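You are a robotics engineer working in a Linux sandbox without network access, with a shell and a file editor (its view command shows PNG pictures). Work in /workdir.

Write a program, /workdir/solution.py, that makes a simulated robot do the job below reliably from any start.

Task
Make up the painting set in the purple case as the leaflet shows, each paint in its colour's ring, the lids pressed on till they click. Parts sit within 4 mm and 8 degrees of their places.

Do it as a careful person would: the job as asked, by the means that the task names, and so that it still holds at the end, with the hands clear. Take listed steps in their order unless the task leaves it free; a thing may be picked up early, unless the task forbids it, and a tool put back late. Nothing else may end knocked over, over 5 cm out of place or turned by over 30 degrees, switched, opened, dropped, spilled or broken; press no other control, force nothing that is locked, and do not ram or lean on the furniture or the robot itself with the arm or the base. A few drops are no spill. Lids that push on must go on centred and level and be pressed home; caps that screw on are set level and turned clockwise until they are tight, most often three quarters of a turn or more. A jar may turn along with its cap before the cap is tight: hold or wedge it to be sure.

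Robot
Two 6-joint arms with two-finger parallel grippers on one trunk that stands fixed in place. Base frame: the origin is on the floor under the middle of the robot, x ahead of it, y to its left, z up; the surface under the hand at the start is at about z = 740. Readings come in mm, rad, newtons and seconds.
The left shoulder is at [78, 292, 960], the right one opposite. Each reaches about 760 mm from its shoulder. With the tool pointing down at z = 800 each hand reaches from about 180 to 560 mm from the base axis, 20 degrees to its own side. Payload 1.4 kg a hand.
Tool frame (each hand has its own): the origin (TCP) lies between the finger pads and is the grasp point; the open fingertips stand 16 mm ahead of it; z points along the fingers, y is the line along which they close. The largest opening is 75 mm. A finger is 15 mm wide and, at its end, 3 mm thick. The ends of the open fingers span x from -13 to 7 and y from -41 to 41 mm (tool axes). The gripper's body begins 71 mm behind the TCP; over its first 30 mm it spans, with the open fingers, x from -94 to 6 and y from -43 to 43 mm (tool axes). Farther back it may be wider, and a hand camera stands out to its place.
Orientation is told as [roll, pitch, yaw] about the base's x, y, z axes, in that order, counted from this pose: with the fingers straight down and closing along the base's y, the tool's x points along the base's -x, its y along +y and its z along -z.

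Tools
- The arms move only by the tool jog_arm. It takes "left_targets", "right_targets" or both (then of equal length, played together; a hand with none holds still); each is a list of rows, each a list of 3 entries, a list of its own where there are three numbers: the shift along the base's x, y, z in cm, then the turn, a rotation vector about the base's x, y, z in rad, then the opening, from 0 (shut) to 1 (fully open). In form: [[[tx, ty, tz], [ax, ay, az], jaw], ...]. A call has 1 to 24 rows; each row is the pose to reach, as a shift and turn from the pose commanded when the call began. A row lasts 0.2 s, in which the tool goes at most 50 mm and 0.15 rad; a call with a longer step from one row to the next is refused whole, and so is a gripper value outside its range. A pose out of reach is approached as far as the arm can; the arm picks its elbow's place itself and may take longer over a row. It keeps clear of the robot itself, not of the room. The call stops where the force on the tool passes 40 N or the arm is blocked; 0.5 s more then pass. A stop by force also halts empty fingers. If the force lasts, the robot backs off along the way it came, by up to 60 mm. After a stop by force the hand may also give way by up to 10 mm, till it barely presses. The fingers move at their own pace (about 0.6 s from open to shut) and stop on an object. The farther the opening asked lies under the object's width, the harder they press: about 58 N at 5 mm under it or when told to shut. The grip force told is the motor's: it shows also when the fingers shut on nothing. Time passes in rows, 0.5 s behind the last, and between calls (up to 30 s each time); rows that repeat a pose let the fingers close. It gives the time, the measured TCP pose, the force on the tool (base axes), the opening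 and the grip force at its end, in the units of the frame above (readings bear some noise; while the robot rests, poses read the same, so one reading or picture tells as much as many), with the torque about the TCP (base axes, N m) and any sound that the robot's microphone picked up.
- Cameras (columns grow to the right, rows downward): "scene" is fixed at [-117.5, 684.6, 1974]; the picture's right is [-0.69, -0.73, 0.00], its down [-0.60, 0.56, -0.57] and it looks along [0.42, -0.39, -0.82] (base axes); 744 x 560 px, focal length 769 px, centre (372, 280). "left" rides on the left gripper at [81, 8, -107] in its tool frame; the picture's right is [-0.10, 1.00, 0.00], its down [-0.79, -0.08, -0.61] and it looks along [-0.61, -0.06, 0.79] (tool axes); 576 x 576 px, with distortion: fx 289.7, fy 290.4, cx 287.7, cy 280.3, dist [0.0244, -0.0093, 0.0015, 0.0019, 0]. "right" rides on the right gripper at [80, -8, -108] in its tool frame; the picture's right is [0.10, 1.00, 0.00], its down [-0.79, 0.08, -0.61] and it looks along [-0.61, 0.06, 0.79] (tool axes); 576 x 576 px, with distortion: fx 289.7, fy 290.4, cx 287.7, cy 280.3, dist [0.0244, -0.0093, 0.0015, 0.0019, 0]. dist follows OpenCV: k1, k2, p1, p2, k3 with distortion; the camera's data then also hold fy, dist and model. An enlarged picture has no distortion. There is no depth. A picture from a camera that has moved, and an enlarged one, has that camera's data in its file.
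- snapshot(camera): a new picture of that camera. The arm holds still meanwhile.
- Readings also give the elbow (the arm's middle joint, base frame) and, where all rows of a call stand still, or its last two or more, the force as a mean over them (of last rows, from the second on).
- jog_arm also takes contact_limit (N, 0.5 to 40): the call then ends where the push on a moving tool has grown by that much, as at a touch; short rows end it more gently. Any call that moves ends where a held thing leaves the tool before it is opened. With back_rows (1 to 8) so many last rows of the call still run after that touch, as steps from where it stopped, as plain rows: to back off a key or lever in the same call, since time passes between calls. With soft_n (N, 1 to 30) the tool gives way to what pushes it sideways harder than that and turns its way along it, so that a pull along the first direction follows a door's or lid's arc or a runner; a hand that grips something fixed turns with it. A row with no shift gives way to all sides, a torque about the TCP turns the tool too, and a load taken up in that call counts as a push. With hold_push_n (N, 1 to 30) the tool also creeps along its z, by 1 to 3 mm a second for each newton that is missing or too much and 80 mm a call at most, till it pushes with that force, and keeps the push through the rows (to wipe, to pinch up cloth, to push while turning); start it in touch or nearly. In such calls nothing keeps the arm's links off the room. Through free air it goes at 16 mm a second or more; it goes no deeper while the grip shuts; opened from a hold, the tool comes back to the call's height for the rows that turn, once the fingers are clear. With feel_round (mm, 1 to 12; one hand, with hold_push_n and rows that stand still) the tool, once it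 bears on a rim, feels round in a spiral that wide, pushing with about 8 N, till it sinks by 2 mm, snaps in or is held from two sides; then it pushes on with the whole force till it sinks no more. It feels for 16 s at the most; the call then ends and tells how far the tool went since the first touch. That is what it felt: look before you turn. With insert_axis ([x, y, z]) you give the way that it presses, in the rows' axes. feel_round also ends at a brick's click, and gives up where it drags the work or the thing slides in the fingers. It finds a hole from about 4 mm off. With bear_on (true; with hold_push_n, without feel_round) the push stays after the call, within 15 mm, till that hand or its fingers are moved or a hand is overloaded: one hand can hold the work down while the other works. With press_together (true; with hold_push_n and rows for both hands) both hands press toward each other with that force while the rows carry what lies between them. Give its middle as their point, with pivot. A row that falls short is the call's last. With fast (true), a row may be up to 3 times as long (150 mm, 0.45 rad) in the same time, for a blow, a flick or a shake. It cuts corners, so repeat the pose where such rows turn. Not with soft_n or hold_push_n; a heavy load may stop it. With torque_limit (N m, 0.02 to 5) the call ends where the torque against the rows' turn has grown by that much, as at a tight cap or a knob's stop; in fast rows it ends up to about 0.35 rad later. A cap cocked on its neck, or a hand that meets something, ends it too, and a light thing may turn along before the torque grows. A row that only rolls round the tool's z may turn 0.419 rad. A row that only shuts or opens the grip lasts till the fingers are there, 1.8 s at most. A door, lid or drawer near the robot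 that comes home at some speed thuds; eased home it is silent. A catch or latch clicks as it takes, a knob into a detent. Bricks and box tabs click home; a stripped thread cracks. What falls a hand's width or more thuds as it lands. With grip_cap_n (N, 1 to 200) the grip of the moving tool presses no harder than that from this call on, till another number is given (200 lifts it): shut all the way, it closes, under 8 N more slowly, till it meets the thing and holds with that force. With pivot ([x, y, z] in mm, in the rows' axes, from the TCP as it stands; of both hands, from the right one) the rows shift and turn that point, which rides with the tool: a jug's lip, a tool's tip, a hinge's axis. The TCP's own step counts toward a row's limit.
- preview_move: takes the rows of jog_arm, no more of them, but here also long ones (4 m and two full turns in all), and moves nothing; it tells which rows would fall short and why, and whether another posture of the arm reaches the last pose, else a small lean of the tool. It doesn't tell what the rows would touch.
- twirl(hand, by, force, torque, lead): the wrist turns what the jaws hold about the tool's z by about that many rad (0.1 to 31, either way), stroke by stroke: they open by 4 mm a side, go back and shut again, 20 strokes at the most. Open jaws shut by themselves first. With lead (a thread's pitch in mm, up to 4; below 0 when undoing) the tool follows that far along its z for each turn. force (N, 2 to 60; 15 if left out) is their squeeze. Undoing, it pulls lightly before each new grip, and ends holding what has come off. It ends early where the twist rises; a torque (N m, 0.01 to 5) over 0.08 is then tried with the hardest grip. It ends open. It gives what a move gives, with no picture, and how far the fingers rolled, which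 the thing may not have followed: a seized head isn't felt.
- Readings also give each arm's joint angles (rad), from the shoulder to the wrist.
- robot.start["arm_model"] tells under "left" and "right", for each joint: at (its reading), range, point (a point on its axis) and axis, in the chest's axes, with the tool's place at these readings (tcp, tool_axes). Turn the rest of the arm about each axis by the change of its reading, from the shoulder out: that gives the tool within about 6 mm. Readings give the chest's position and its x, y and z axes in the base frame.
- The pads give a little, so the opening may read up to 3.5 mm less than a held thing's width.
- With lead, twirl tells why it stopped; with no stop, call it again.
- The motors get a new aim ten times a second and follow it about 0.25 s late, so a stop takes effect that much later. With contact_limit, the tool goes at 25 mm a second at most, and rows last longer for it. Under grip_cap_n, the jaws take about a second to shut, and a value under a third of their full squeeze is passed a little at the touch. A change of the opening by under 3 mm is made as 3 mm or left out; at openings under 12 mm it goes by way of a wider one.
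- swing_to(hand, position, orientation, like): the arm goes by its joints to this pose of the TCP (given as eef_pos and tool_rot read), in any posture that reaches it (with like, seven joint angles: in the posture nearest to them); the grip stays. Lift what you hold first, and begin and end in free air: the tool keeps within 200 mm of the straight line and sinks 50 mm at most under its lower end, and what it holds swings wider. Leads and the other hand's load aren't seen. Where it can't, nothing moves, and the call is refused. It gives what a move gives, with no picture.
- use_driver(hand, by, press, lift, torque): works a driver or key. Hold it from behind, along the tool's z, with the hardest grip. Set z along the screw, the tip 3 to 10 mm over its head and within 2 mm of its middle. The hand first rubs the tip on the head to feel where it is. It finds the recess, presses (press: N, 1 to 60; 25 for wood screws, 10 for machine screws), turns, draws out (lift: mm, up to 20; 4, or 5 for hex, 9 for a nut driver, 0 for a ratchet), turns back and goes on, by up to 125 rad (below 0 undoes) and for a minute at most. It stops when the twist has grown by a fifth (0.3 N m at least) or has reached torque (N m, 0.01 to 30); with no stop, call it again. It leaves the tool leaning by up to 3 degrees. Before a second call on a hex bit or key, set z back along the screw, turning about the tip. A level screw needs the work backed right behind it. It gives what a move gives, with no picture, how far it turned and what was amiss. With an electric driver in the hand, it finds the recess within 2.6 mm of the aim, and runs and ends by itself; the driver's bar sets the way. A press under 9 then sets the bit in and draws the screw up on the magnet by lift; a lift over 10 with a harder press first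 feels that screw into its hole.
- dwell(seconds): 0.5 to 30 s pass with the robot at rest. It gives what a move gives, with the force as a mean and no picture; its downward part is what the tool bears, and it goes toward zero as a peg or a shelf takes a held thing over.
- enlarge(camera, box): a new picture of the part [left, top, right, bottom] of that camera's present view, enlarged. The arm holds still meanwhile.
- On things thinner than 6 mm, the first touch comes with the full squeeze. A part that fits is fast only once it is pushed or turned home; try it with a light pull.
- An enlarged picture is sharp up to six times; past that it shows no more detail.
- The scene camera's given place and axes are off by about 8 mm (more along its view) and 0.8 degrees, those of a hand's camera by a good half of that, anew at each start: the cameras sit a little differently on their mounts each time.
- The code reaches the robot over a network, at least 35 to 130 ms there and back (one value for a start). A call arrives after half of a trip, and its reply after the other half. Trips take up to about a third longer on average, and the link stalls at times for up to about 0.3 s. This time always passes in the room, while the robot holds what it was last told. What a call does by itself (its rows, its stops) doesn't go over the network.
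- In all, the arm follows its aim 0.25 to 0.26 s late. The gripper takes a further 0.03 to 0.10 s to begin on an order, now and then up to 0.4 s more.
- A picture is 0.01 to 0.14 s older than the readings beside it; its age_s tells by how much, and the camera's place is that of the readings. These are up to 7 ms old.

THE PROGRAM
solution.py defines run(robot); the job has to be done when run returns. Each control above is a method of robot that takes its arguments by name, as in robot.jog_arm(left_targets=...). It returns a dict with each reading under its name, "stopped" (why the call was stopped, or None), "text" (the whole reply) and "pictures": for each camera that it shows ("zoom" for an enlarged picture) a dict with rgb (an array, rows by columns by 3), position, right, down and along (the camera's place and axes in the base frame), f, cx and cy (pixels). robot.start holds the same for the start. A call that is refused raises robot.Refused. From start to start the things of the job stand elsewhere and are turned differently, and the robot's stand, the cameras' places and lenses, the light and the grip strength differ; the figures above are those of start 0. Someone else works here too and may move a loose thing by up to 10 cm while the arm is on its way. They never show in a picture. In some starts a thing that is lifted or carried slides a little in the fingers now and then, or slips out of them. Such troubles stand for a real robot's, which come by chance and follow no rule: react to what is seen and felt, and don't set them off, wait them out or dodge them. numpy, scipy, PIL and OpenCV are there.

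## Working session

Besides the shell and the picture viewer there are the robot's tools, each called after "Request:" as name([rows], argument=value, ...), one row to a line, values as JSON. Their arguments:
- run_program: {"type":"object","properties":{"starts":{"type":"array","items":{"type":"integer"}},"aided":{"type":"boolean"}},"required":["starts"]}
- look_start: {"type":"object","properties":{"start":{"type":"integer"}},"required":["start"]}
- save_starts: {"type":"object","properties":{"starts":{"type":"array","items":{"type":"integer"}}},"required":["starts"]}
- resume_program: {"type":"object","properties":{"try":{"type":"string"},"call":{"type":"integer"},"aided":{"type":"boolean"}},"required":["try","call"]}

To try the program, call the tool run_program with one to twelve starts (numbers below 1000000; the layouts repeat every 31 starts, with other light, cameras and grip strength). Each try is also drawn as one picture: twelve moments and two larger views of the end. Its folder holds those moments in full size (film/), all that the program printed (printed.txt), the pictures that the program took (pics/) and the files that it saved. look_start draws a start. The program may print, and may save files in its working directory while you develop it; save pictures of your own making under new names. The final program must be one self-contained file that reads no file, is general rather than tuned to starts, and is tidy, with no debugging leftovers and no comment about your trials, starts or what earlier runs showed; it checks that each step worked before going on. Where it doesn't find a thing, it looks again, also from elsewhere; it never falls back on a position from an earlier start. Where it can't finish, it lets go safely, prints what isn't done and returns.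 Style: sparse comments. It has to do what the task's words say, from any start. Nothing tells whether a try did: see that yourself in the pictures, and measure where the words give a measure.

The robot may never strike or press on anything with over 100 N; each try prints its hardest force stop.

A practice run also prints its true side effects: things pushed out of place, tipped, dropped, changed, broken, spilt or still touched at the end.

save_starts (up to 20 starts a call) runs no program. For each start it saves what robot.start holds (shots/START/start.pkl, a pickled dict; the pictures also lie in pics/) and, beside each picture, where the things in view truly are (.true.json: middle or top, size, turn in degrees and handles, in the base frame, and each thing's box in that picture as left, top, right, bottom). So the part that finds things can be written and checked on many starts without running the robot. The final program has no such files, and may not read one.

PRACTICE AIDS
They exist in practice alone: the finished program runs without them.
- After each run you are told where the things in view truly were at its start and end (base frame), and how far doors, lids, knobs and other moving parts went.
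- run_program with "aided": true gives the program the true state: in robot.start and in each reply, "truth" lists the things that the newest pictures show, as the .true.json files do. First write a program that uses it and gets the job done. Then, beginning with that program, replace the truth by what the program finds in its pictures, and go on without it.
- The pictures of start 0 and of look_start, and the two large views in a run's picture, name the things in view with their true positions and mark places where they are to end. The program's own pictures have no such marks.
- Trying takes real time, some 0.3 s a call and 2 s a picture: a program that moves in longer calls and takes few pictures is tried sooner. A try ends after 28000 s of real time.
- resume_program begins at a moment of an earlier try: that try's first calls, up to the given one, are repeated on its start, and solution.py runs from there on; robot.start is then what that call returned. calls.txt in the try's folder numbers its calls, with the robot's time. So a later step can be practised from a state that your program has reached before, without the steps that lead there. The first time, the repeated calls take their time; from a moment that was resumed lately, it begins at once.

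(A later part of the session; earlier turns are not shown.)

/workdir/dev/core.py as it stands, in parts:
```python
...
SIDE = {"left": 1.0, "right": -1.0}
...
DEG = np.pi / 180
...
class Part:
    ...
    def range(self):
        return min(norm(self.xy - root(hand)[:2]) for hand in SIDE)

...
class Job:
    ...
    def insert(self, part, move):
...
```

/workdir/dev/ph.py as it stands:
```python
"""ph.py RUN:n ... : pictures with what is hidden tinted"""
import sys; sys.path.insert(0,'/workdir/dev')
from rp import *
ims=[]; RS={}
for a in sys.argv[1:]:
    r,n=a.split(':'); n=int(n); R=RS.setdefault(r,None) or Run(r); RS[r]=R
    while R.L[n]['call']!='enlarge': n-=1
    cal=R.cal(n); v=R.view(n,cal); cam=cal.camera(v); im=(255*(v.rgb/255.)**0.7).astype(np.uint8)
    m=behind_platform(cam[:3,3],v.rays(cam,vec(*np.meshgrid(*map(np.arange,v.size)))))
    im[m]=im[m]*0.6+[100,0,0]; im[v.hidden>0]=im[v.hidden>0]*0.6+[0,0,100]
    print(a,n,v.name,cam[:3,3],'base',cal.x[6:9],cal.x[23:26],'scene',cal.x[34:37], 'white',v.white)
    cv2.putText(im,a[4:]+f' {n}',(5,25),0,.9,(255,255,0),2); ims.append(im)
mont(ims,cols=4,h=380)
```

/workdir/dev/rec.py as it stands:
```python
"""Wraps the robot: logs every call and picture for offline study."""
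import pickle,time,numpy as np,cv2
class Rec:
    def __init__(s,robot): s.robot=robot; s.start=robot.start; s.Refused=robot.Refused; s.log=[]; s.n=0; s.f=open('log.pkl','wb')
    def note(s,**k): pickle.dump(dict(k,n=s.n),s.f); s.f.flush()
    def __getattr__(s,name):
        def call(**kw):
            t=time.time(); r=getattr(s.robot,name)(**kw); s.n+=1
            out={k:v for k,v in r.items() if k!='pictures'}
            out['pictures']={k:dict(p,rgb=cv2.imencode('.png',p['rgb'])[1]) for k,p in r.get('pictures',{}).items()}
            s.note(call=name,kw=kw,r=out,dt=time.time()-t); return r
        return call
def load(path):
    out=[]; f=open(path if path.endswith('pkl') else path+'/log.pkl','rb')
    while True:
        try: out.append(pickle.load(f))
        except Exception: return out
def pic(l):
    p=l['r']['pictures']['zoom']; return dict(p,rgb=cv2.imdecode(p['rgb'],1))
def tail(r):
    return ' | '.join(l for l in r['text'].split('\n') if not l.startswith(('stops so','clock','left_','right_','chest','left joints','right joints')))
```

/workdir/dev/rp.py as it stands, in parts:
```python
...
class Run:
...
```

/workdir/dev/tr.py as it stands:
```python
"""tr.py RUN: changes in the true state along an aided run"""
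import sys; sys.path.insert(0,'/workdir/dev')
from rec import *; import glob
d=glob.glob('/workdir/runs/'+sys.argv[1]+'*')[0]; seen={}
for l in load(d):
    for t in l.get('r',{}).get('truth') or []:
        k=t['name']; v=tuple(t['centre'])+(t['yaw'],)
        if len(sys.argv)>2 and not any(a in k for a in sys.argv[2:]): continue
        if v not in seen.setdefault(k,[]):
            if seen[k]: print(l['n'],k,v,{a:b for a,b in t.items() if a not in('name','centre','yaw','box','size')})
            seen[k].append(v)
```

```bash
cd /workdir && sed -n '/^\[25[4-9]\]/,/^\[278\]/p' runs/037_start59/notes.txt | cut -c1-220 | head -30; python3 dev/ph.py 037_start57:74 037_start57:76 037_start57:80 037_start57:107 037_start59:254 037_start59:259 037_start59:266 037_start24:190
```

```text
[254] confirm green [-0.  -0.1 -0.3] [ 0.3 -0.6  0. ] 0.98 0.66 1.00
[254] around [-0.3 -0.4 -0.7] -0.23 [ 0.1 -0.3 -0.1] miss [-0.3 -0.3 -0.3] [ 2.2  0.8 -1.2]
[255] gripped 28.90 29.98 22.00
[256] in hand [-0.2 -0.5 -0.1] [ 0.1 -0.8 -0. ] 0.91 0.75 2
[256] sides [2.5 0.7]
[259] in hand [-0.  -0.1 -0.1] [-0.1  0.   0. ] 0.80 0.78 1
[260] case right 221 0.90 1.35
[262] in hand [-0.4 -0.  -0.3] [-0.   0.2  0. ] 0.77 0.77 1
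[263] case right 227 0.92 0.64
[265] in hand [-0.2 -0.  -0.2] [-0.1  0.4  0. ] 0.81 0.78 2
[266] case right 226 0.94 0.34
[266] poise [-4.4 -1.9 -6. ] [-0.3  0.6  0. ] miss [-1.4 -1.1 -4.3]
[267] EDGE green u [ 0.9 -0.4] end [ 7.8  2.3 14.5] [ 0.1 -4.2 -0.2]
[267] sides [3.4 1.2]
[269] in hand [-0.5 -0.1  0.1] [-0.3  1.   0.1] 0.79 0.79 1
[270] case right 218 0.91 0.33
[272] in hand [0. 0. 0.] [ 0.  -0.1 -0. ] 0.80 0.81 0
[273] case right 216 0.90 0.15
[275] in hand [-0. -0.  0.] [-0.   0.1  0. ] 0.79 0.81 0
[276] case right 218 0.92 0.26
[276] poise [-4.7 -1.2 -5.7] [-0.1  0.9  0.1] miss [-1.3 -0.8 -3.9]
[277] EDGE green u [ 0.9 -0.4] end [ 8.2 -1.  14.5] [ 0.2 -3.9 -0.3]
[277] sides [inf 0.7]
[279] in hand [ 1.5 -0.7  7.4] [-1.1 -1.2  0.1] 0.78 0.78 3
[280] case right 215 0.89 0.41
[282] in hand [ 0.1 -0.2 -0. ] [-0.3 -0.3  0. ] 0.78 0.80 4
[283] case right 216 0.91 0.22
[285] in hand [-4.   1.5 -6.7] [2.4 6.3 0.5] 0.66 0.76 7
[286] case right 224 0.91 0.29
[286] poise [-2.6 -4.3 -6.6] [-2.7 -4.2 -0.4] miss [-2.2 -2.3 -5.6]
037_start57:74 74 left [191.9 102.9 901.8] base [ 3.8 -3.6 -3.9] [ 3.4 -0.3 -0.9] scene [-1.2  2.5 -0. ] white [5.3 5.3 5.2]
037_start57:76 76 left [195.4  99.8 863.7] base [ 3.8 -3.6 -3.9] [ 3.4 -0.3 -0.9] scene [-1.2  2.5 -0. ] white [5.4 5.3 5.2]
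037_start57:80 80 left [196.3  99.9 863.4] base [ 3.8 -3.6 -3.9] [ 3.4 -0.3 -0.9] scene [-1.2  2.5 -0. ] white [5.4 5.3 5.2]
037_start57:107 107 right [318.4 108.5 805.9] base [ 3.8 -3.4 -3.6] [ 3.4 -0.3 -0.9] scene [-1.2  2.5 -0. ] white [5.1 5.1 5.1]
037_start59:254 254 right [ 189.  -313.3  905.8] base [-4.8 -0.8 -0.2] [ 2.9  3.2 -5.6] scene [-0.8  1.1  4.7] white [5.  5.1 5.1]
037_start59:259 259 right [441.1 121.5 942.2] base [-4.8 -0.8 -0.2] [ 2.9  3.2 -5.6] scene [-0.8  1.1  4.7] white [5.4 5.4 5.3]
037_start59:266 266 right [440.9 121.4 940.3] base [-5.  -0.2 -0.2] [ 2.8  0.9 -3.7] scene [-0.7  1.6  4.7] white [5.2 5.2 5.2]
037_start24:190 190 left [246.  494.4 883.9] base [10.9  3.2 -2.7] [-6.2  0.6  0.8] scene [-1.1 -0.5  6.1] white [5.7 5.6 5.5]
```

View /tmp/m.png

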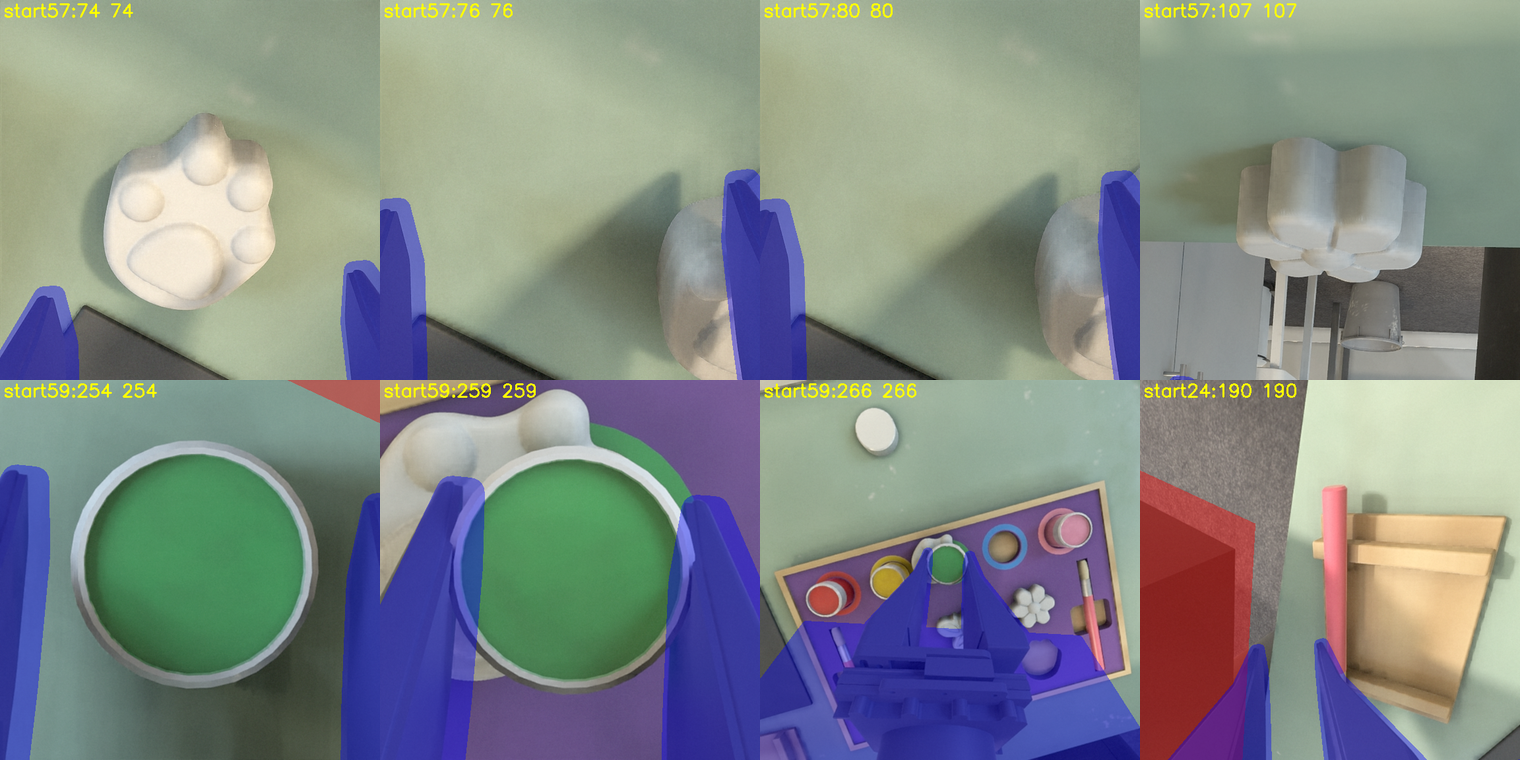

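```bash
cd /workdir && python3 dev/tr.py 037_start59 paw | cut -c1-150 | head -20; grep -n "PLAN paw" runs/037_start59/notes.txt | head; awk '/PLAN paw/{f=1} f{print; n++} n>22{exit}' runs/037_start59/notes.txt | cut -c1-170
```

```text
70 chunky plaster paw (585.0, 525.0, 749.0, -4.0) {'tilt': 0, 'foot_top_z': [740.0, 758.0]}
72 chunky plaster paw (304.0, 60.0, 786.0, -90.0) {'tilt': 8, 'foot_top_z': [774.0, 799.0]}
73 chunky plaster paw (297.0, 66.0, 774.0, -90.0) {'tilt': 10, 'foot_top_z': [761.0, 787.0]}
76 chunky plaster paw (297.0, 62.0, 757.0, -91.0) {'tilt': 1, 'foot_top_z': [748.0, 767.0]}
132 chunky plaster paw (298.0, 61.0, 757.0, -90.0) {'tilt': 0, 'foot_top_z': [748.0, 766.0]}
133 chunky plaster paw (298.0, 62.0, 757.0, -90.0) {'tilt': 0, 'foot_top_z': [748.0, 766.0]}
201 chunky plaster paw (297.0, 62.0, 757.0, -90.0) {'tilt': 0, 'foot_top_z': [748.0, 766.0]}
203 chunky plaster paw (297.0, 61.0, 757.0, -90.0) {'tilt': 1, 'foot_top_z': [748.0, 767.0]}
205 chunky plaster paw (295.0, 59.0, 758.0, -89.0) {'tilt': 1, 'foot_top_z': [748.0, 767.0]}
207 chunky plaster paw (429.0, 144.0, 816.0, -161.0) {'tilt': 16, 'foot_top_z': [798.0, 833.0]}
208 chunky plaster paw (427.0, 144.0, 812.0, -161.0) {'tilt': 16, 'foot_top_z': [794.0, 829.0]}
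211 chunky plaster paw (427.0, 139.0, 777.0, -159.0) {'tilt': 7, 'foot_top_z': [764.0, 790.0]}
212 chunky plaster paw (432.0, 136.0, 765.0, -147.0) {'tilt': 0, 'foot_top_z': [756.0, 774.0]}
267 chunky plaster paw (434.0, 136.0, 765.0, -146.0) {'tilt': 0, 'foot_top_z': [756.0, 774.0]}
277 chunky plaster paw (434.0, 135.0, 765.0, -146.0) {'tilt': 1, 'foot_top_z': [756.0, 775.0]}
287 chunky plaster paw (434.0, 132.0, 765.0, -146.0) {'tilt': 0, 'foot_top_z': [756.0, 774.0]}
288 chunky plaster paw (434.0, 133.0, 765.0, -146.0) {'tilt': 0, 'foot_top_z': [756.0, 774.0]}
301 chunky plaster paw (434.0, 132.0, 765.0, -145.0) {'tilt': 0, 'foot_top_z': [756.0, 774.0]}
539 chunky plaster paw (435.0, 133.0, 765.0, -145.0) {'tilt': 0, 'foot_top_z': [756.0, 774.0]}
620 chunky plaster paw (296.0, 59.0, 779.0, -90.0) {'tilt': 10, 'foot_top_z': [765.0, 792.0]}
40:[62] PLAN paw [578.2 520. ] left 27.00 paw 0.49
43:[65] PLAN paw [578.4 516.5] left 27.00 paw 0.49
571:[600] PLAN paw [412.3 114.5] right 19.00 paw 0.20
577:[607] PLAN paw [424.7 130. ] left 0.00 paw 1.03
580:[613] PLAN paw [424.8 128.5] left 0.00 paw 2.03
[62] PLAN paw [578.2 520. ] left 27.00 paw 0.49
[64] lying paw [ 0.2 -3.5  1.4] 739.52 0.89 0.90 1.00
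[65] lying paw [-0. -0. -0.] 739.49 0.90 0.90 1.00
[65] PLAN paw [578.4 516.5] left 27.00 paw 0.49
[67] confirm paw [-0.6  0.2 -0.1] [ 0.1 -0.5  0.8] 0.86 0.65 1.00
[67] around [-1.1 -0.1 -2.2] -0.40 [0.1 0.  0.9] miss [-0.5 -0.2 -2. ] [1.1 0.5 2.7]
[69] confirm paw [0.2 0.  0.2] [ 0.1 -0.5  0.2] 0.87 0.64 1.00
[69] around [-0.7 -1.1 -1.5] -1.25 [ 0.2 -0.1  0. ] miss [-0.9 -1.1 -1.6] [0.6 0.3 1. ]
[70] gripped 44.50 45.76 20.50
[71] in hand [-0.8 -0.3  0.3] [ 0.1 -0.5 -0.5] 0.86 0.72 2
[71] sides [-0.1  0.6]
[74] in hand [ 0.   0.1 -0.1] [ 0.2  0.  -0. ] 0.86 0.78 0
[75] case left 236 0.77 1.33
[75] poise [ 0.7 -2.   2.8] [-1.   0.  -0.4] miss [ 1.3 -1.7  1.9]
[76] EDGE paw u [-0.2 -1. ] end [ 0.1  0.9 -8. ] [0.7 0.2 0.3]
[78] case left 219 0.73 1.25
[78] seated paw [ 0.4 -1.8  0.1] [-1.  -0.6 -0. ] 0.86 1.00 0.83
[78] PLAN frog [361.6 456. ] left 0.00 frog 0.06
[81] lying frog [-0.3 -3.  -1.5] 740.61 0.94 0.94 1.00
[82] lying frog [-0.   0.1 -0.4] 740.25 0.94 0.94 1.00
[82] PLAN frog [361.2 453.1] left 0.00 frog 0.06
[84] confirm frog [-0.5  1.1  0.1] [ 0.6 -0.3  0. ] 0.88 0.74 1.00
[84] around [ 0.1  2.3 -0.4] -1.47 [ 0.2 -0.4 -0.1] miss [ 0.6  1.2 -0.6] [1.  0.9 1.1]
```

```bash
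cd /workdir && sed -n '/^\[19[0-9]\]/,/^\[21[4-9]\]/p' runs/037_start59/notes.txt | cut -c1-190 | head -40; python3 - <<'E'
import sys; sys.path.insert(0,'dev')
from rp import *
R=Run('037_start59')
for n in range(199,214):
    l=R.L[n]; r=l['r']; print(n,l['call'],[(h,r[h+'_eef_pos'],r[h+'_opening'],r[h+'_force']) for h in SIDE if r[h+'_eef_pos'][2]<950], np.round(np.array(r['right_tool_rot'])/DEG), tail(r)[-100:] if l['call']=='jog_arm' else '')
E
python3 dev/ph.py 037_start59:200 037_start59:203 037_start59:204 037_start59:205 037_start59:206 037_start59:208 037_start59:210 037_start59:213
```

```text
[190] EDGE brush u [-1.  0.] end [-0.3  1.  -7.6] [ 0.5  0.1 -0.1]
[192] case left 167 0.95 0.42
[192] seated brush [-1.2 -0.1 -0.1] [ 0.   0.  -0.3] 0.89 1.00 1.00
[192] PLAN red [190.2  86. ] left 26.00 red 2.41
[194] lying red [-1.8  2.2 -1.3] 738.69 0.81 0.81 1.00
[195] lying red [-0.  -0.   0.1] 738.74 0.82 0.82 1.00
[195] PLAN red [188.4  88.2] left 36.00 red 11.48
[197] lying red [-0.1  0.1  0.1] 738.87 0.98 0.98 1.00
[198] lying red [-0.3  0.1  0.2] 739.03 0.97 0.97 1.00
[198] PLAN red [188.1  88.4] left 36.00 red 3.48
[200] confirm red [-0.7 -0.7 -0.7] [-0.1 -0.4  0. ] 0.92 0.67 1.00
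[200] around [-0.  -1.4 -5.9] -1.40 [-0.9 -0.2  0.2] miss [ 0.7 -0.7 -5.2] [ 0.8 -1.1  0.1]
[202] confirm red [-0.2  0.4 -0. ] [0.7 0.5 0. ] 0.90 0.70 1.00
[202] around [-1.  -1.  -4.9] -1.34 [-1.1 -0.1  0.1] miss [-0.8 -1.3 -4.9] [ 1.4 -1.7 -4.1]
[204] confirm red [-0.5 -0.8 -0.3] [-0.8  0.9  0. ] 0.94 0.72 1.00
[204] around [-2.  -0.8 -4.2] -1.53 [-1.3  0.1  0. ] miss [-1.4  0.  -4. ] [ 0.7 -2.7 -8. ]
[205] gripped 29.20 29.98 22.40
[206] in hand [-2.2 -0.   0.9] [ 3.6  6.  -0.3] 0.68 0.87 5
[206] sides [0.6 0.1]
[209] in hand [ 0.  -0.2 -0.2] [-0.2 -0.2  0. ] 0.66 0.86 0
[210] case left 105 1.00 1.38
[210] poise [-1.5 -3.8  2. ] [0.3 0.1 0.1] miss [ 1.3 -0.5  1.7]
[211] EDGE red u [0. 1.] end [-0.5  2.1 -7.6] [ 0.6  0.6 -0. ]
[213] case left 129 1.00 0.43
[213] seated red [-0.6 -0.9 -0.9] [-2.2  0.9  0. ] 0.85 1.00 1.00
[213] PLAN yellow [526.9 -18.4] left 27.00 yellow 0.47
[216] lying yellow [-0.8 -0.8 -0.9] 739.06 0.97 0.97 1.00
199 jog_arm [('left', [196.6, 86.3, 774.4], 42.8, [-1.8, 2.6, 4.6])] [   0.   -8. -100.] 
200 enlarge [('left', [196.6, 86.3, 774.4], 42.8, [-1.8, 2.6, 4.6])] [   0.   -8. -100.] 
201 jog_arm [('left', [196.7, 86.3, 773.1], 42.8, [-2.6, 3.9, 7.6])] [   0.   -8. -100.] 
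202 enlarge [('left', [196.7, 86.3, 773.1], 42.8, [-2.6, 3.9, 7.6])] [   0.   -8. -100.] 
203 jog_arm [('left', [197.7, 85.0, 772.1], 42.8, [-0.6, 2.1, 8.2])] [   0.   -8. -100.] 
204 enlarge [('left', [197.7, 85.0, 772.1], 42.8, [-0.6, 2.1, 8.2])] [   0.   -8. -100.] 
205 jog_arm [('left', [198.5, 87.8, 774.3], 29.2, [-1.5, 1.0, 1.2])] [   0.   -8. -100.] 
206 enlarge [('left', [198.5, 87.8, 774.3], 29.2, [-1.5, 1.0, 1.2])] [   0.   -8. -100.] 
207 jog_arm [('left', [426.6, 239.7, 804.1], 29.2, [3.5, -0.5, 0.2])] [   0.   -8. -100.] 
208 jog_arm [('left', [424.7, 240.3, 800.5], 29.2, [0.1, 0.3, 0.2])] [   0.   -8. -100.] 
209 enlarge [('left', [424.7, 240.3, 800.5], 29.2, [0.1, 0.3, 0.2])] [   0.   -8. -100.] 
210 enlarge [('left', [424.7, 240.3, 800.5], 29.2, [0.1, 0.3, 0.2])] [   0.   -8. -100.] 
211 jog_arm [('left', [423.9, 234.8, 783.1], 29.2, [4.4, -3.0, 0.0])] [   0.   -8. -100.] 
212 jog_arm [('left', [423.2, 235.3, 819.8], 37.1, [-0.1, 0.2, -0.7])] [   0.   -8. -100.] 
213 enlarge [('left', [423.2, 235.3, 819.8], 37.1, [-0.1, 0.2, -0.7])] [   0.   -8. -100.] 
037_start59:200 200 left [193.1  95.5 902.7] base [-4.6 -0.6  0.1] [ 3.1  3.2 -5.6] scene [-1.   1.   4.7] white [5.1 5.1 5.1]
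037_start59:203 202 left [193.6  94.9 901.7] base [-4.6 -0.6  0.1] [ 3.1  3.2 -5.6] scene [-1.   1.   4.7] white [5.1 5.1 5.1]
037_start59:204 204 left [193.7  93.4 900.8] base [-4.6 -0.6  0.1] [ 3.1  3.2 -5.6] scene [-1.   1.   4.7] white [5.1 5.1 5.1]
037_start59:205 204 left [193.7  93.4 900.8] base [-4.6 -0.6  0.1] [ 3.1  3.2 -5.6] scene [-1.   1.   4.7] white [5.1 5.1 5.1]
037_start59:206 206 left [194.5  94.6 903.1] base [-4.6 -0.6  0.1] [ 3.1  3.2 -5.6] scene [-1.   1.   4.7] white [5.1 5.1 5.1]
037_start59:208 206 left [194.5  94.6 903.1] base [-4.6 -0.6  0.1] [ 3.1  3.2 -5.6] scene [-1.   1.   4.7] white [5.1 5.1 5.1]
037_start59:210 210 left [428.3 273.4 924.3] base [-4.6 -0.6  0.1] [ 3.1  3.2 -5.6] scene [-1.   1.   4.7] white [5.4 5.4 5.3]
037_start59:213 213 left [429.3 246.5 947.5] base [-4.4 -0.3  0.2] [ 3.2  3.1 -5.6] scene [-1.1  1.   4.7] white [5.4 5.4 5.3]
```

View /tmp/m.png

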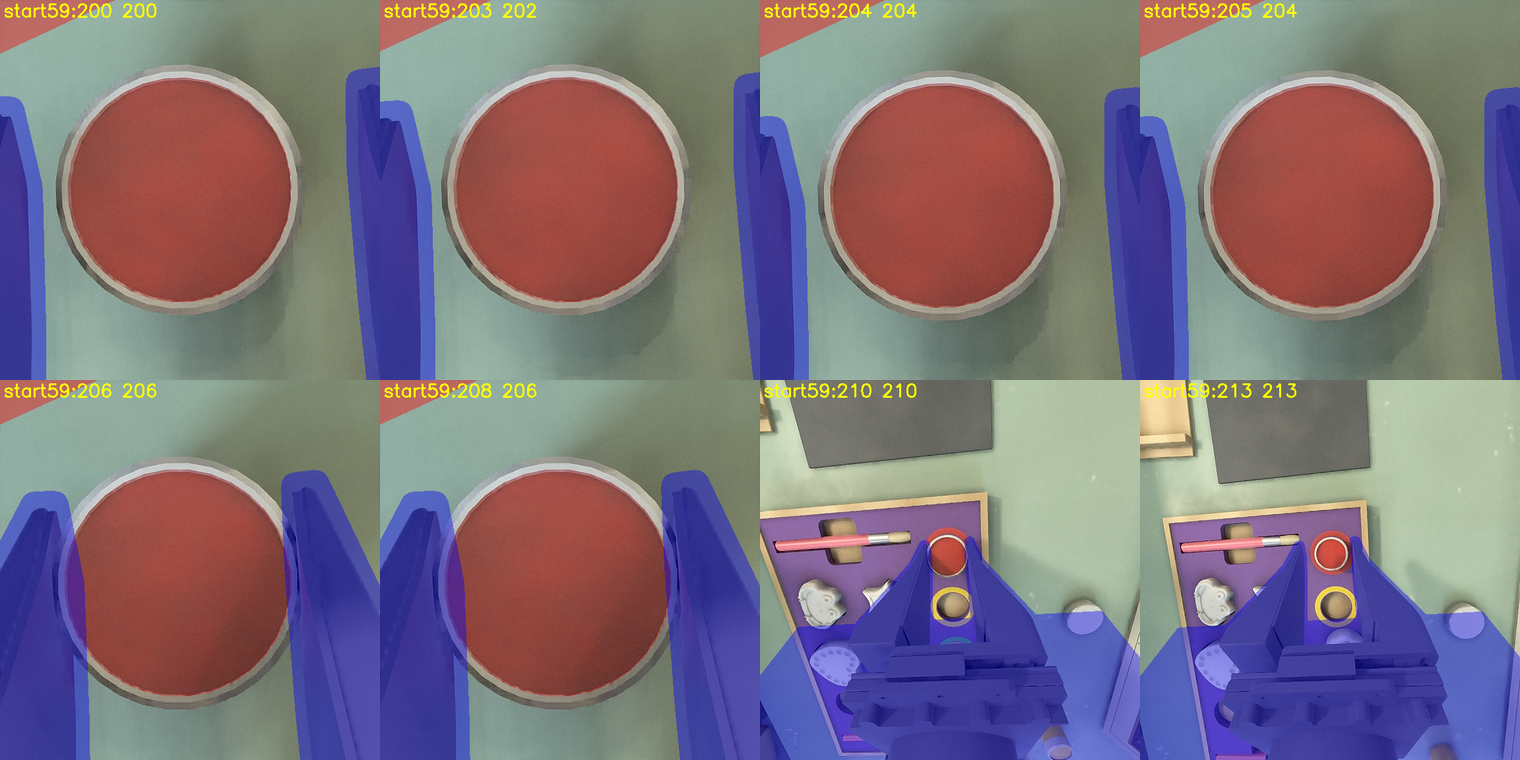

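```bash
cd /workdir && ls src dev && wc -l src/* && cat src/10_base.py src/15_shapes.py src/20_view.py
```

```text
dev:
__pycache__
bm.py
bm2.py
bs.py
bs2.py
build.py
bv.py
bx.py
by.py
by2.py
by3.py
by4.py
c1.py
c2.py
c3.py
c4.py
c5.py
c6.py
c7.py
cal.pkl
cam.py
cl.py
common.py
core.py
cr.py
cv.py
d1.py
drv.py
ds.py
e1.py
e2.py
e3.py
e4.py
e5.py
e6.py
e7.py
eb.py
ed.py
ed_.py
ef.py
f1.py
far.py
ff.py
fh.py
fing.pkl
g1.py
ga.py
gs.py
gz.py
head.py
ih.py
ih2.py
ih3.py
k1.py
k2.py
k3.py
kin.py
l1.py
l2.py
l3.py
l4.py
l5.py
l6.py
l7.py
lf.py
lim.py
lp.py
lp2.py
lp3.py
lw.py
ly.py
m1.py
m2.py
m3.py
m4.py
m5.py
mkshapes.py
mont.py
ms.py
nb.py
nn.sh
oor.py
p1.py
p2.py
p3.py
p4.py
p5.py
pb.py
pf.py
pf2.py
ph.py
pk.py
plot.py
pockets.pkl
pp.py
q1.py
q2.py
rec.py
rp.py
se.py
sl.py
src_018
src_022
src_024
src_025
src_026
src_027
src_036
src_old
st.py
st2.py
sv.py
tail.py
tm.py
tr.py
tv.py
x_body.py
x_body2.py
x_drag.py
x_peek.py
x_rows.py
z1.py
z2.py
z3.py
z4.py

src:
10_base.py
15_shapes.py
20_view.py
30_case.py
35_gripper.py
36_parts.py
40_arm.py
50_rig.py
55_world.py
57_plan.py
60_sight.py
70_job.py
   124 src/10_base.py
    30 src/15_shapes.py
   152 src/20_view.py
   145 src/30_case.py
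    81 src/35_gripper.py
   358 src/36_parts.py
   183 src/40_arm.py
   194 src/50_rig.py
   187 src/55_world.py
   232 src/57_plan.py
   221 src/60_sight.py
   511 src/70_job.py
  2418 total
import contextlib
import copy
import itertools

import numpy as np
import cv2
from scipy.optimize import least_squares
from scipy.spatial.transform import Rotation

TABLE = 740.0
SIDE = {"left": 1.0, "right": -1.0}
DOWN = np.diag([-1.0, 1.0, -1.0])
DEG = np.pi / 180
UP = np.array([0.0, 0.0, 1.0])


def turn(axis, a):
    R = np.zeros(np.shape(a) + (3, 3))
    i, j = (axis + 1) % 3, (axis + 2) % 3
    R[..., axis, axis] = 1
    R[..., i, i] = R[..., j, j] = np.cos(a)
    R[..., j, i], R[..., i, j] = np.sin(a), -np.sin(a)
    return R


def rx(a):
    return turn(0, a)


def ry(a):
    return turn(1, a)


def rz(a):
    return turn(2, a)


def expm(v):
    return cv2.Rodrigues(np.asarray(v, float))[0]


def logm(R):
    return Rotation.from_matrix(R).as_rotvec()


def vec(*parts):
    return np.stack(np.broadcast_arrays(*parts), -1).astype(float)


def pose(p=(0, 0, 0), R=np.eye(3)):
    T = np.zeros(np.broadcast_shapes(np.shape(p)[:-1], R.shape[:-2]) + (4, 4))
    T[..., :3, :3], T[..., :3, 3], T[..., 3, 3] = R, p, 1
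    return T


def flat(x, y, yaw=0.0, z=TABLE):
    return pose(vec(x, y, z), rz(yaw))


def raised(T, dz):
    return pose(vec(0, 0, dz)) @ T


def inv(T):
    R = T[..., :3, :3].swapaxes(-1, -2)
    return pose(-(R @ T[..., :3, 3:])[..., 0], R)


def apply(T, P):
    if T.ndim == 2:
        return np.asarray(P) @ T[:3, :3].T + T[:3, 3]
    return np.asarray(P) @ T[..., :3, :3].swapaxes(-1, -2) + T[..., None, :3, 3]


def nudged(T, x):
    """T shifted by x[:3] and turned about its own origin by x[3:], both in the outer frame."""
    return pose(T[:3, 3] + x[:3], expm(x[3:]) @ T[:3, :3])


def between(A, B):
    return np.r_[B[:3, 3] - A[:3, 3], logm(B[:3, :3] @ A[:3, :3].T)]


def yaw_of(T):
    return np.arctan2(T[..., 1, 0] - T[..., 0, 1], T[..., 0, 0] + T[..., 1, 1])


def wrap(a, period=2 * np.pi):
    return (a + period / 2) % period - period / 2


def norm(v):
    return np.linalg.norm(v, axis=-1)


def unit(v):
    return v / (norm(v)[..., None] + 1e-12)


def lifted(P, z):
    return np.c_[P, np.broadcast_to(z, len(P))]


def circle(r, n=48):
    a = np.arange(n) * 2 * np.pi / n
    return r * np.c_[np.cos(a), np.sin(a)]


def resample(P, step):
    Q = np.r_[P, P[:1]]
    s = np.r_[0, np.cumsum(norm(np.diff(Q, axis=0)))]
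    t = np.linspace(0, s[-1], int(round(s[-1] / step)), endpoint=False)
    return np.c_[np.interp(t, s, Q[:, 0]), np.interp(t, s, Q[:, 1])]


def outward(P):
    t = unit(np.roll(P, -1, 0) - np.roll(P, 1, 0))
    return np.c_[t[:, 1], -t[:, 0]]


def outline(text):
    return np.array(text.split(), float).reshape(-1, 2) / 10


# Outlines about their middles, as x y pairs in tenths of a millimetre.
POCKETS = {
    "star": """-4 234 -13 230 -20 223 -60 154 -87 125 -123 106 -206 88 -222 77 -224 72 -224 63 -215 45 -165 -11
        -146 -46 -140 -85 -146 -169 -142 -184 -135 -191 -131 -192 -121 -191 -37 -159 2 -153 41 -160 109 -191
        124 -194 134 -193 142 -187 147 -168 139 -88 144 -49 165 -9 221 55 224 64 223 74 217 82 208 86 130
        103 90 123 62 151 18 224 6 232""",
    "butterfly": """233 187 221 196 198 206 168 210 153 210 120 200 67 172 27 175 17 173 6 164 -16 130 -24 124 -33 120
        -43 120 -47 122 -71 147 -80 152 -90 154 -100 152 -124 135 -129 133 -198 141 -238 133 -263 117 -278
        97 -287 74 -290 49 -288 35 -274 -3 -242 -41 -208 -62 -156 -78 -152 -81 -150 -85 -151 -90 -179 -126
        -184 -140 -186 -154 -184 -174 -178 -193 -169 -206 -152 -224 -140 -232 -121 -239 -96 -240 -81 -236
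        -41 -217 3 -169 16 -160 34 -152 64 -152 112 -165 152 -167 181 -161 210 -142 226 -117 231 -103 229
        -68 225 -59 212 -43 186 -29 179 -23 179 -18 182 -14 211 6 234 32 239 41 259 87 263 132 262 141 250
        169""",
    "daisy": """116 197 88 208 63 209 54 206 7 177 -3 176 -54 207 -64 208 -89 207 -103 204 -121 194 -132 185 -145
        169 -153 146 -150 96 -152 87 -160 81 -196 65 -215 48 -223 30 -228 16 -228 -14 -221 -38 -206 -58 -198
        -64 -157 -83 -154 -86 -151 -96 -153 -146 -151 -155 -137 -182 -118 -198 -90 -209 -60 -209 -46 -204 -9
        -179 1 -176 10 -180 52 -207 86 -209 96 -207 119 -197 144 -172 154 -144 150 -89 157 -83 198 -64 216
        -47 227 -19 228 11 227 21 220 40 211 51 196 64 159 80 152 87 150 96 151 151 149 161 139 178 125 192""",
    "frog": """261 8 252 31 244 44 179 106 139 181 132 188 116 199 82 209 58 208 48 205 4 181 -5 178 -15 177 -48
        188 -70 199 -104 204 -119 200 -127 195 -156 167 -161 159 -174 111 -183 93 -239 43 -248 32 -261 4
        -264 -35 -256 -69 -236 -104 -208 -132 -174 -154 -124 -175 -94 -181 -15 -187 50 -183 104 -174 156
        -157 196 -136 231 -108 248 -83 259 -61 264 -36 264 -11""",
    "heart": """-82 270 -116 262 -157 243 -192 215 -218 185 -241 146 -256 104 -264 65 -265 15 -256 -45 -239 -97 -212
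        -156 -183 -203 -150 -240 -113 -274 -81 -289 -42 -293 16 -278 87 -240 156 -191 216 -138 250 -95 275
        -46 289 8 291 62 286 97 273 135 248 166 228 181 171 201 81 206 2 257 -42 269""",
    "paw": """-64 251 -81 241 -91 230 -109 184 -128 148 -194 95 -201 88 -214 61 -218 46 -221 12 -216 -28 -206 -77
        -191 -119 -170 -153 -136 -189 -115 -204 -75 -224 -46 -232 8 -236 53 -230 91 -217 124 -195 141 -177
        170 -130 184 -104 218 -5 221 30 218 50 213 64 205 76 158 135 134 200 126 212 105 226 86 231 61 232
        27 222 18 222 -6 240 -15 245 -54 252""",
}


def given_pose(picture):
    u, _, vt = np.linalg.svd(np.array([picture["right"], picture["down"], picture["along"]]).T)
    return pose(picture["position"], u @ vt)


class View:
    """An undistorted picture. Camera poses are given apart from it, as frame-from-camera."""

    def __init__(self, picture, name=None, white=(5.44, 5.42, 5.34)):
        self.name, self.rgb, self.given = name, picture["rgb"], given_pose(picture)
        self.f = picture["f"]
        self.centre = np.array([picture["cx"], picture["cy"]]) - 0.5
        self.size = np.array(self.rgb.shape[1::-1])
        self.smooth = cv2.GaussianBlur(self.rgb.astype(np.float32), (0, 0), 0.8)
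        self.log = np.log(self.smooth + 10)
        self.hidden = np.zeros(self.rgb.shape[:2], np.uint8)
        self.white = white_of(self.log[::4, ::4], white)
        self.light = self.white.mean()

    def about(self, cam, P, radius):
        """A copy whose white has the tint of the light round a point."""
        view = copy.copy(self)
        u = self.project(cam, P + vec(*np.mgrid[-1:1:70j, -1:1:70j], 0) * radius)
        view.white = self.light + chroma(white_of(sample(self.log, u)[self.shows(u)], self.white))
        return view

    def project(self, cam, P):
        v = (np.asarray(P) - cam[:3, 3]) @ cam[:3, :3]
        return self.f * v[..., :2] / np.maximum(v[..., 2:], 1e-3) + self.centre

    def rays(self, cam, u):
        u = np.asarray(u, float)
        return np.concatenate([(u - self.centre) / self.f, np.ones(u.shape[:-1] + (1,))], -1) @ cam[:3, :3].T

    def ground(self, cam, u, z):
        d = self.rays(cam, u)
        return cam[:3, 3] + d * (z - cam[2, 3]) / np.minimum(d[..., 2:], -1e-3)

    def plan_view(self, cam, z, low, high, step):
        """The log colours on a level grid (rows along y), where they show, and the grid's points."""
        X, Y = np.meshgrid(np.arange(low[0], high[0], step), np.arange(low[1], high[1], step))
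        P = vec(X, Y, z)
        u = self.project(cam, P)
        return sample(self.log, u), self.shows(u), P

    def shows(self, u, margin=2):
        ok = ((u > margin) & (u < self.size - 1 - margin)).all(-1)
        i = np.where(ok[..., None], u, 0).astype(int)
        return ok & (self.hidden[i[..., 1], i[..., 0]] == 0)

    def hide(self, u, grow=0, mask=None):
        mask = self.hidden if mask is None else mask
        hull = cv2.convexHull(np.clip(u, -9000, 9000).round().astype(np.int32))
        cv2.fillConvexPoly(mask, hull, 1)
        if grow:
            cv2.polylines(mask, [hull], True, 1, int(2 * grow) + 1)

    def slopes(self, cam, P, n):
        """How far points move along the picture normals n per unit of their own shift."""
        v = (P - cam[:3, 3]) @ cam[:3, :3]
        g = np.c_[n, -(n * v[:, :2]).sum(1) / v[:, 2]] * self.f / v[:, 2:]
        return g @ cam[:3, :3].T

    def normals(self, cam, P, along, across):
        u = self.project(cam, P)
        t = unit(self.project(cam, P + 0.1 * along) - u)
        n = np.c_[t[:, 1], -t[:, 0]]
        side = ((self.project(cam, P + 0.1 * across) - u) * n).sum(1)
        return u, n * np.where(side < 0, -1, 1)[:, None]


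def sample(image, u):
    u = np.clip(u, -1e4, 1e4).astype(np.float32)
    return cv2.remap(image, u[..., 0], u[..., 1], cv2.INTER_LINEAR, borderMode=cv2.BORDER_REPLICATE)


def peak(g, k):
    i = np.arange(len(k))
    k = np.clip(k, 1, g.shape[1] - 2)
    a, b, c = g[i, k - 1], g[i, k], g[i, k + 1]
    return k + np.clip(0.5 * (a - c) / np.minimum(a - 2 * b + c, -1e-9), -1, 1)


def scan(view, u, n, reach, measure):
    """Along each normal, the place where a measure of the log colour rises most.

    Gives its offset in pixels, its strength and the log colours before and behind it."""
    s = np.arange(-reach - 3, reach + 3.1, 0.5)
    line, beside = u[:, None] + s[None, :, None] * n[:, None], 1.3 * n[:, None, ::-1] * [1, -1]
    values = sum(sample(view.smooth, line + k * beside) for k in (-1, 0, 1)) / 3
    logs = np.log(values + 10)
    level = measure(logs)
    step = (level[:, 6:] - level[:, :-6])[:, 3:-3]
    k = (step * (1 - 0.35 * (s[6:-6] / reach) ** 2)).argmax(1)
    i = np.arange(len(k))
    sharp = norm(values[:, 2:] - values[:, :-2])
    near = abs(np.arange(sharp.shape[1]) - (k + 5)[:, None]) <= 3
    at = peak(sharp, (sharp * near).argmax(1))
    return s[0] + 0.5 * (at + 1), step[i, k], logs[i, k], logs[i, k + 12]


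def ridges(view, u, n, reach, most=4):
    """Along each normal, the offsets of the sharpest changes of colour, with weights from 0 to 1."""
    s = np.arange(-reach - 1, reach + 1.1, 0.5)
    line, beside = u[:, None] + s[None, :, None] * n[:, None], 1.3 * n[:, None, ::-1] * [1, -1]
    values = sum(sample(view.smooth, line + k * beside) for k in (-1, 0, 1)) / 3
    sharp = norm(values[:, 2:] - values[:, :-2])
    tops = np.pad((sharp[:, 1:-1] > sharp[:, 2:]) & (sharp[:, 1:-1] >= sharp[:, :-2]), ((0, 0), (1, 1))) * sharp
    order = np.argsort(-tops, 1)[:, :most]
    strength = np.take_along_axis(tops, order, 1)
    offsets = s[0] + 0.5 * (vec(*[peak(sharp, k) for k in order.T]) + 1)
    return offsets, strength ** 2 / (strength ** 2 + 6 ** 2)


def chroma(logs):
    return logs - logs.mean(-1, keepdims=True)


def greenness(logs):
    return logs[..., 1] - (logs[..., 0] + logs[..., 2]) / 2


def table_green(logs):
    return (abs(greenness(logs) - 0.18) < 0.09) & (logs[..., 1] > logs[..., 0])


def white_of(logs, otherwise):
    """The log colour that white has in the light which falls on the table."""
    table = logs[table_green(logs) & (logs.mean(-1) > 4.3)]
    if len(table) < 1200:
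        return np.array(otherwise)
    return np.percentile(table.mean(1), 65) + 0.28 + np.median(chroma(table), 0) + [0.07, -0.11, 0.04]


def purpleness(logs):
    return np.minimum(logs[..., 0], logs[..., 2]) - logs[..., 1]


def robust_step(J, r, prior, pull, scale):
    """One reweighted least-squares step for J x = r, with a prior that pulls toward x = pull."""
    w = 1 / (1 + (r / (4 * scale)) ** 2)
    for _ in range(5):
        H = J.T @ (J * w[:, None]) / scale ** 2
        x = np.linalg.solve(H + prior, J.T @ (w * r) / scale ** 2 + prior @ pull)
        w = 1 / (1 + ((r - J @ x) / (1.5 * scale)) ** 2) ** 2
    return x, H, r - J @ x


def stiffness(mm, deg):
    return np.diag(1 / np.r_[np.broadcast_to(mm, 3), np.broadcast_to(deg, 3) * DEG] ** 2)
```

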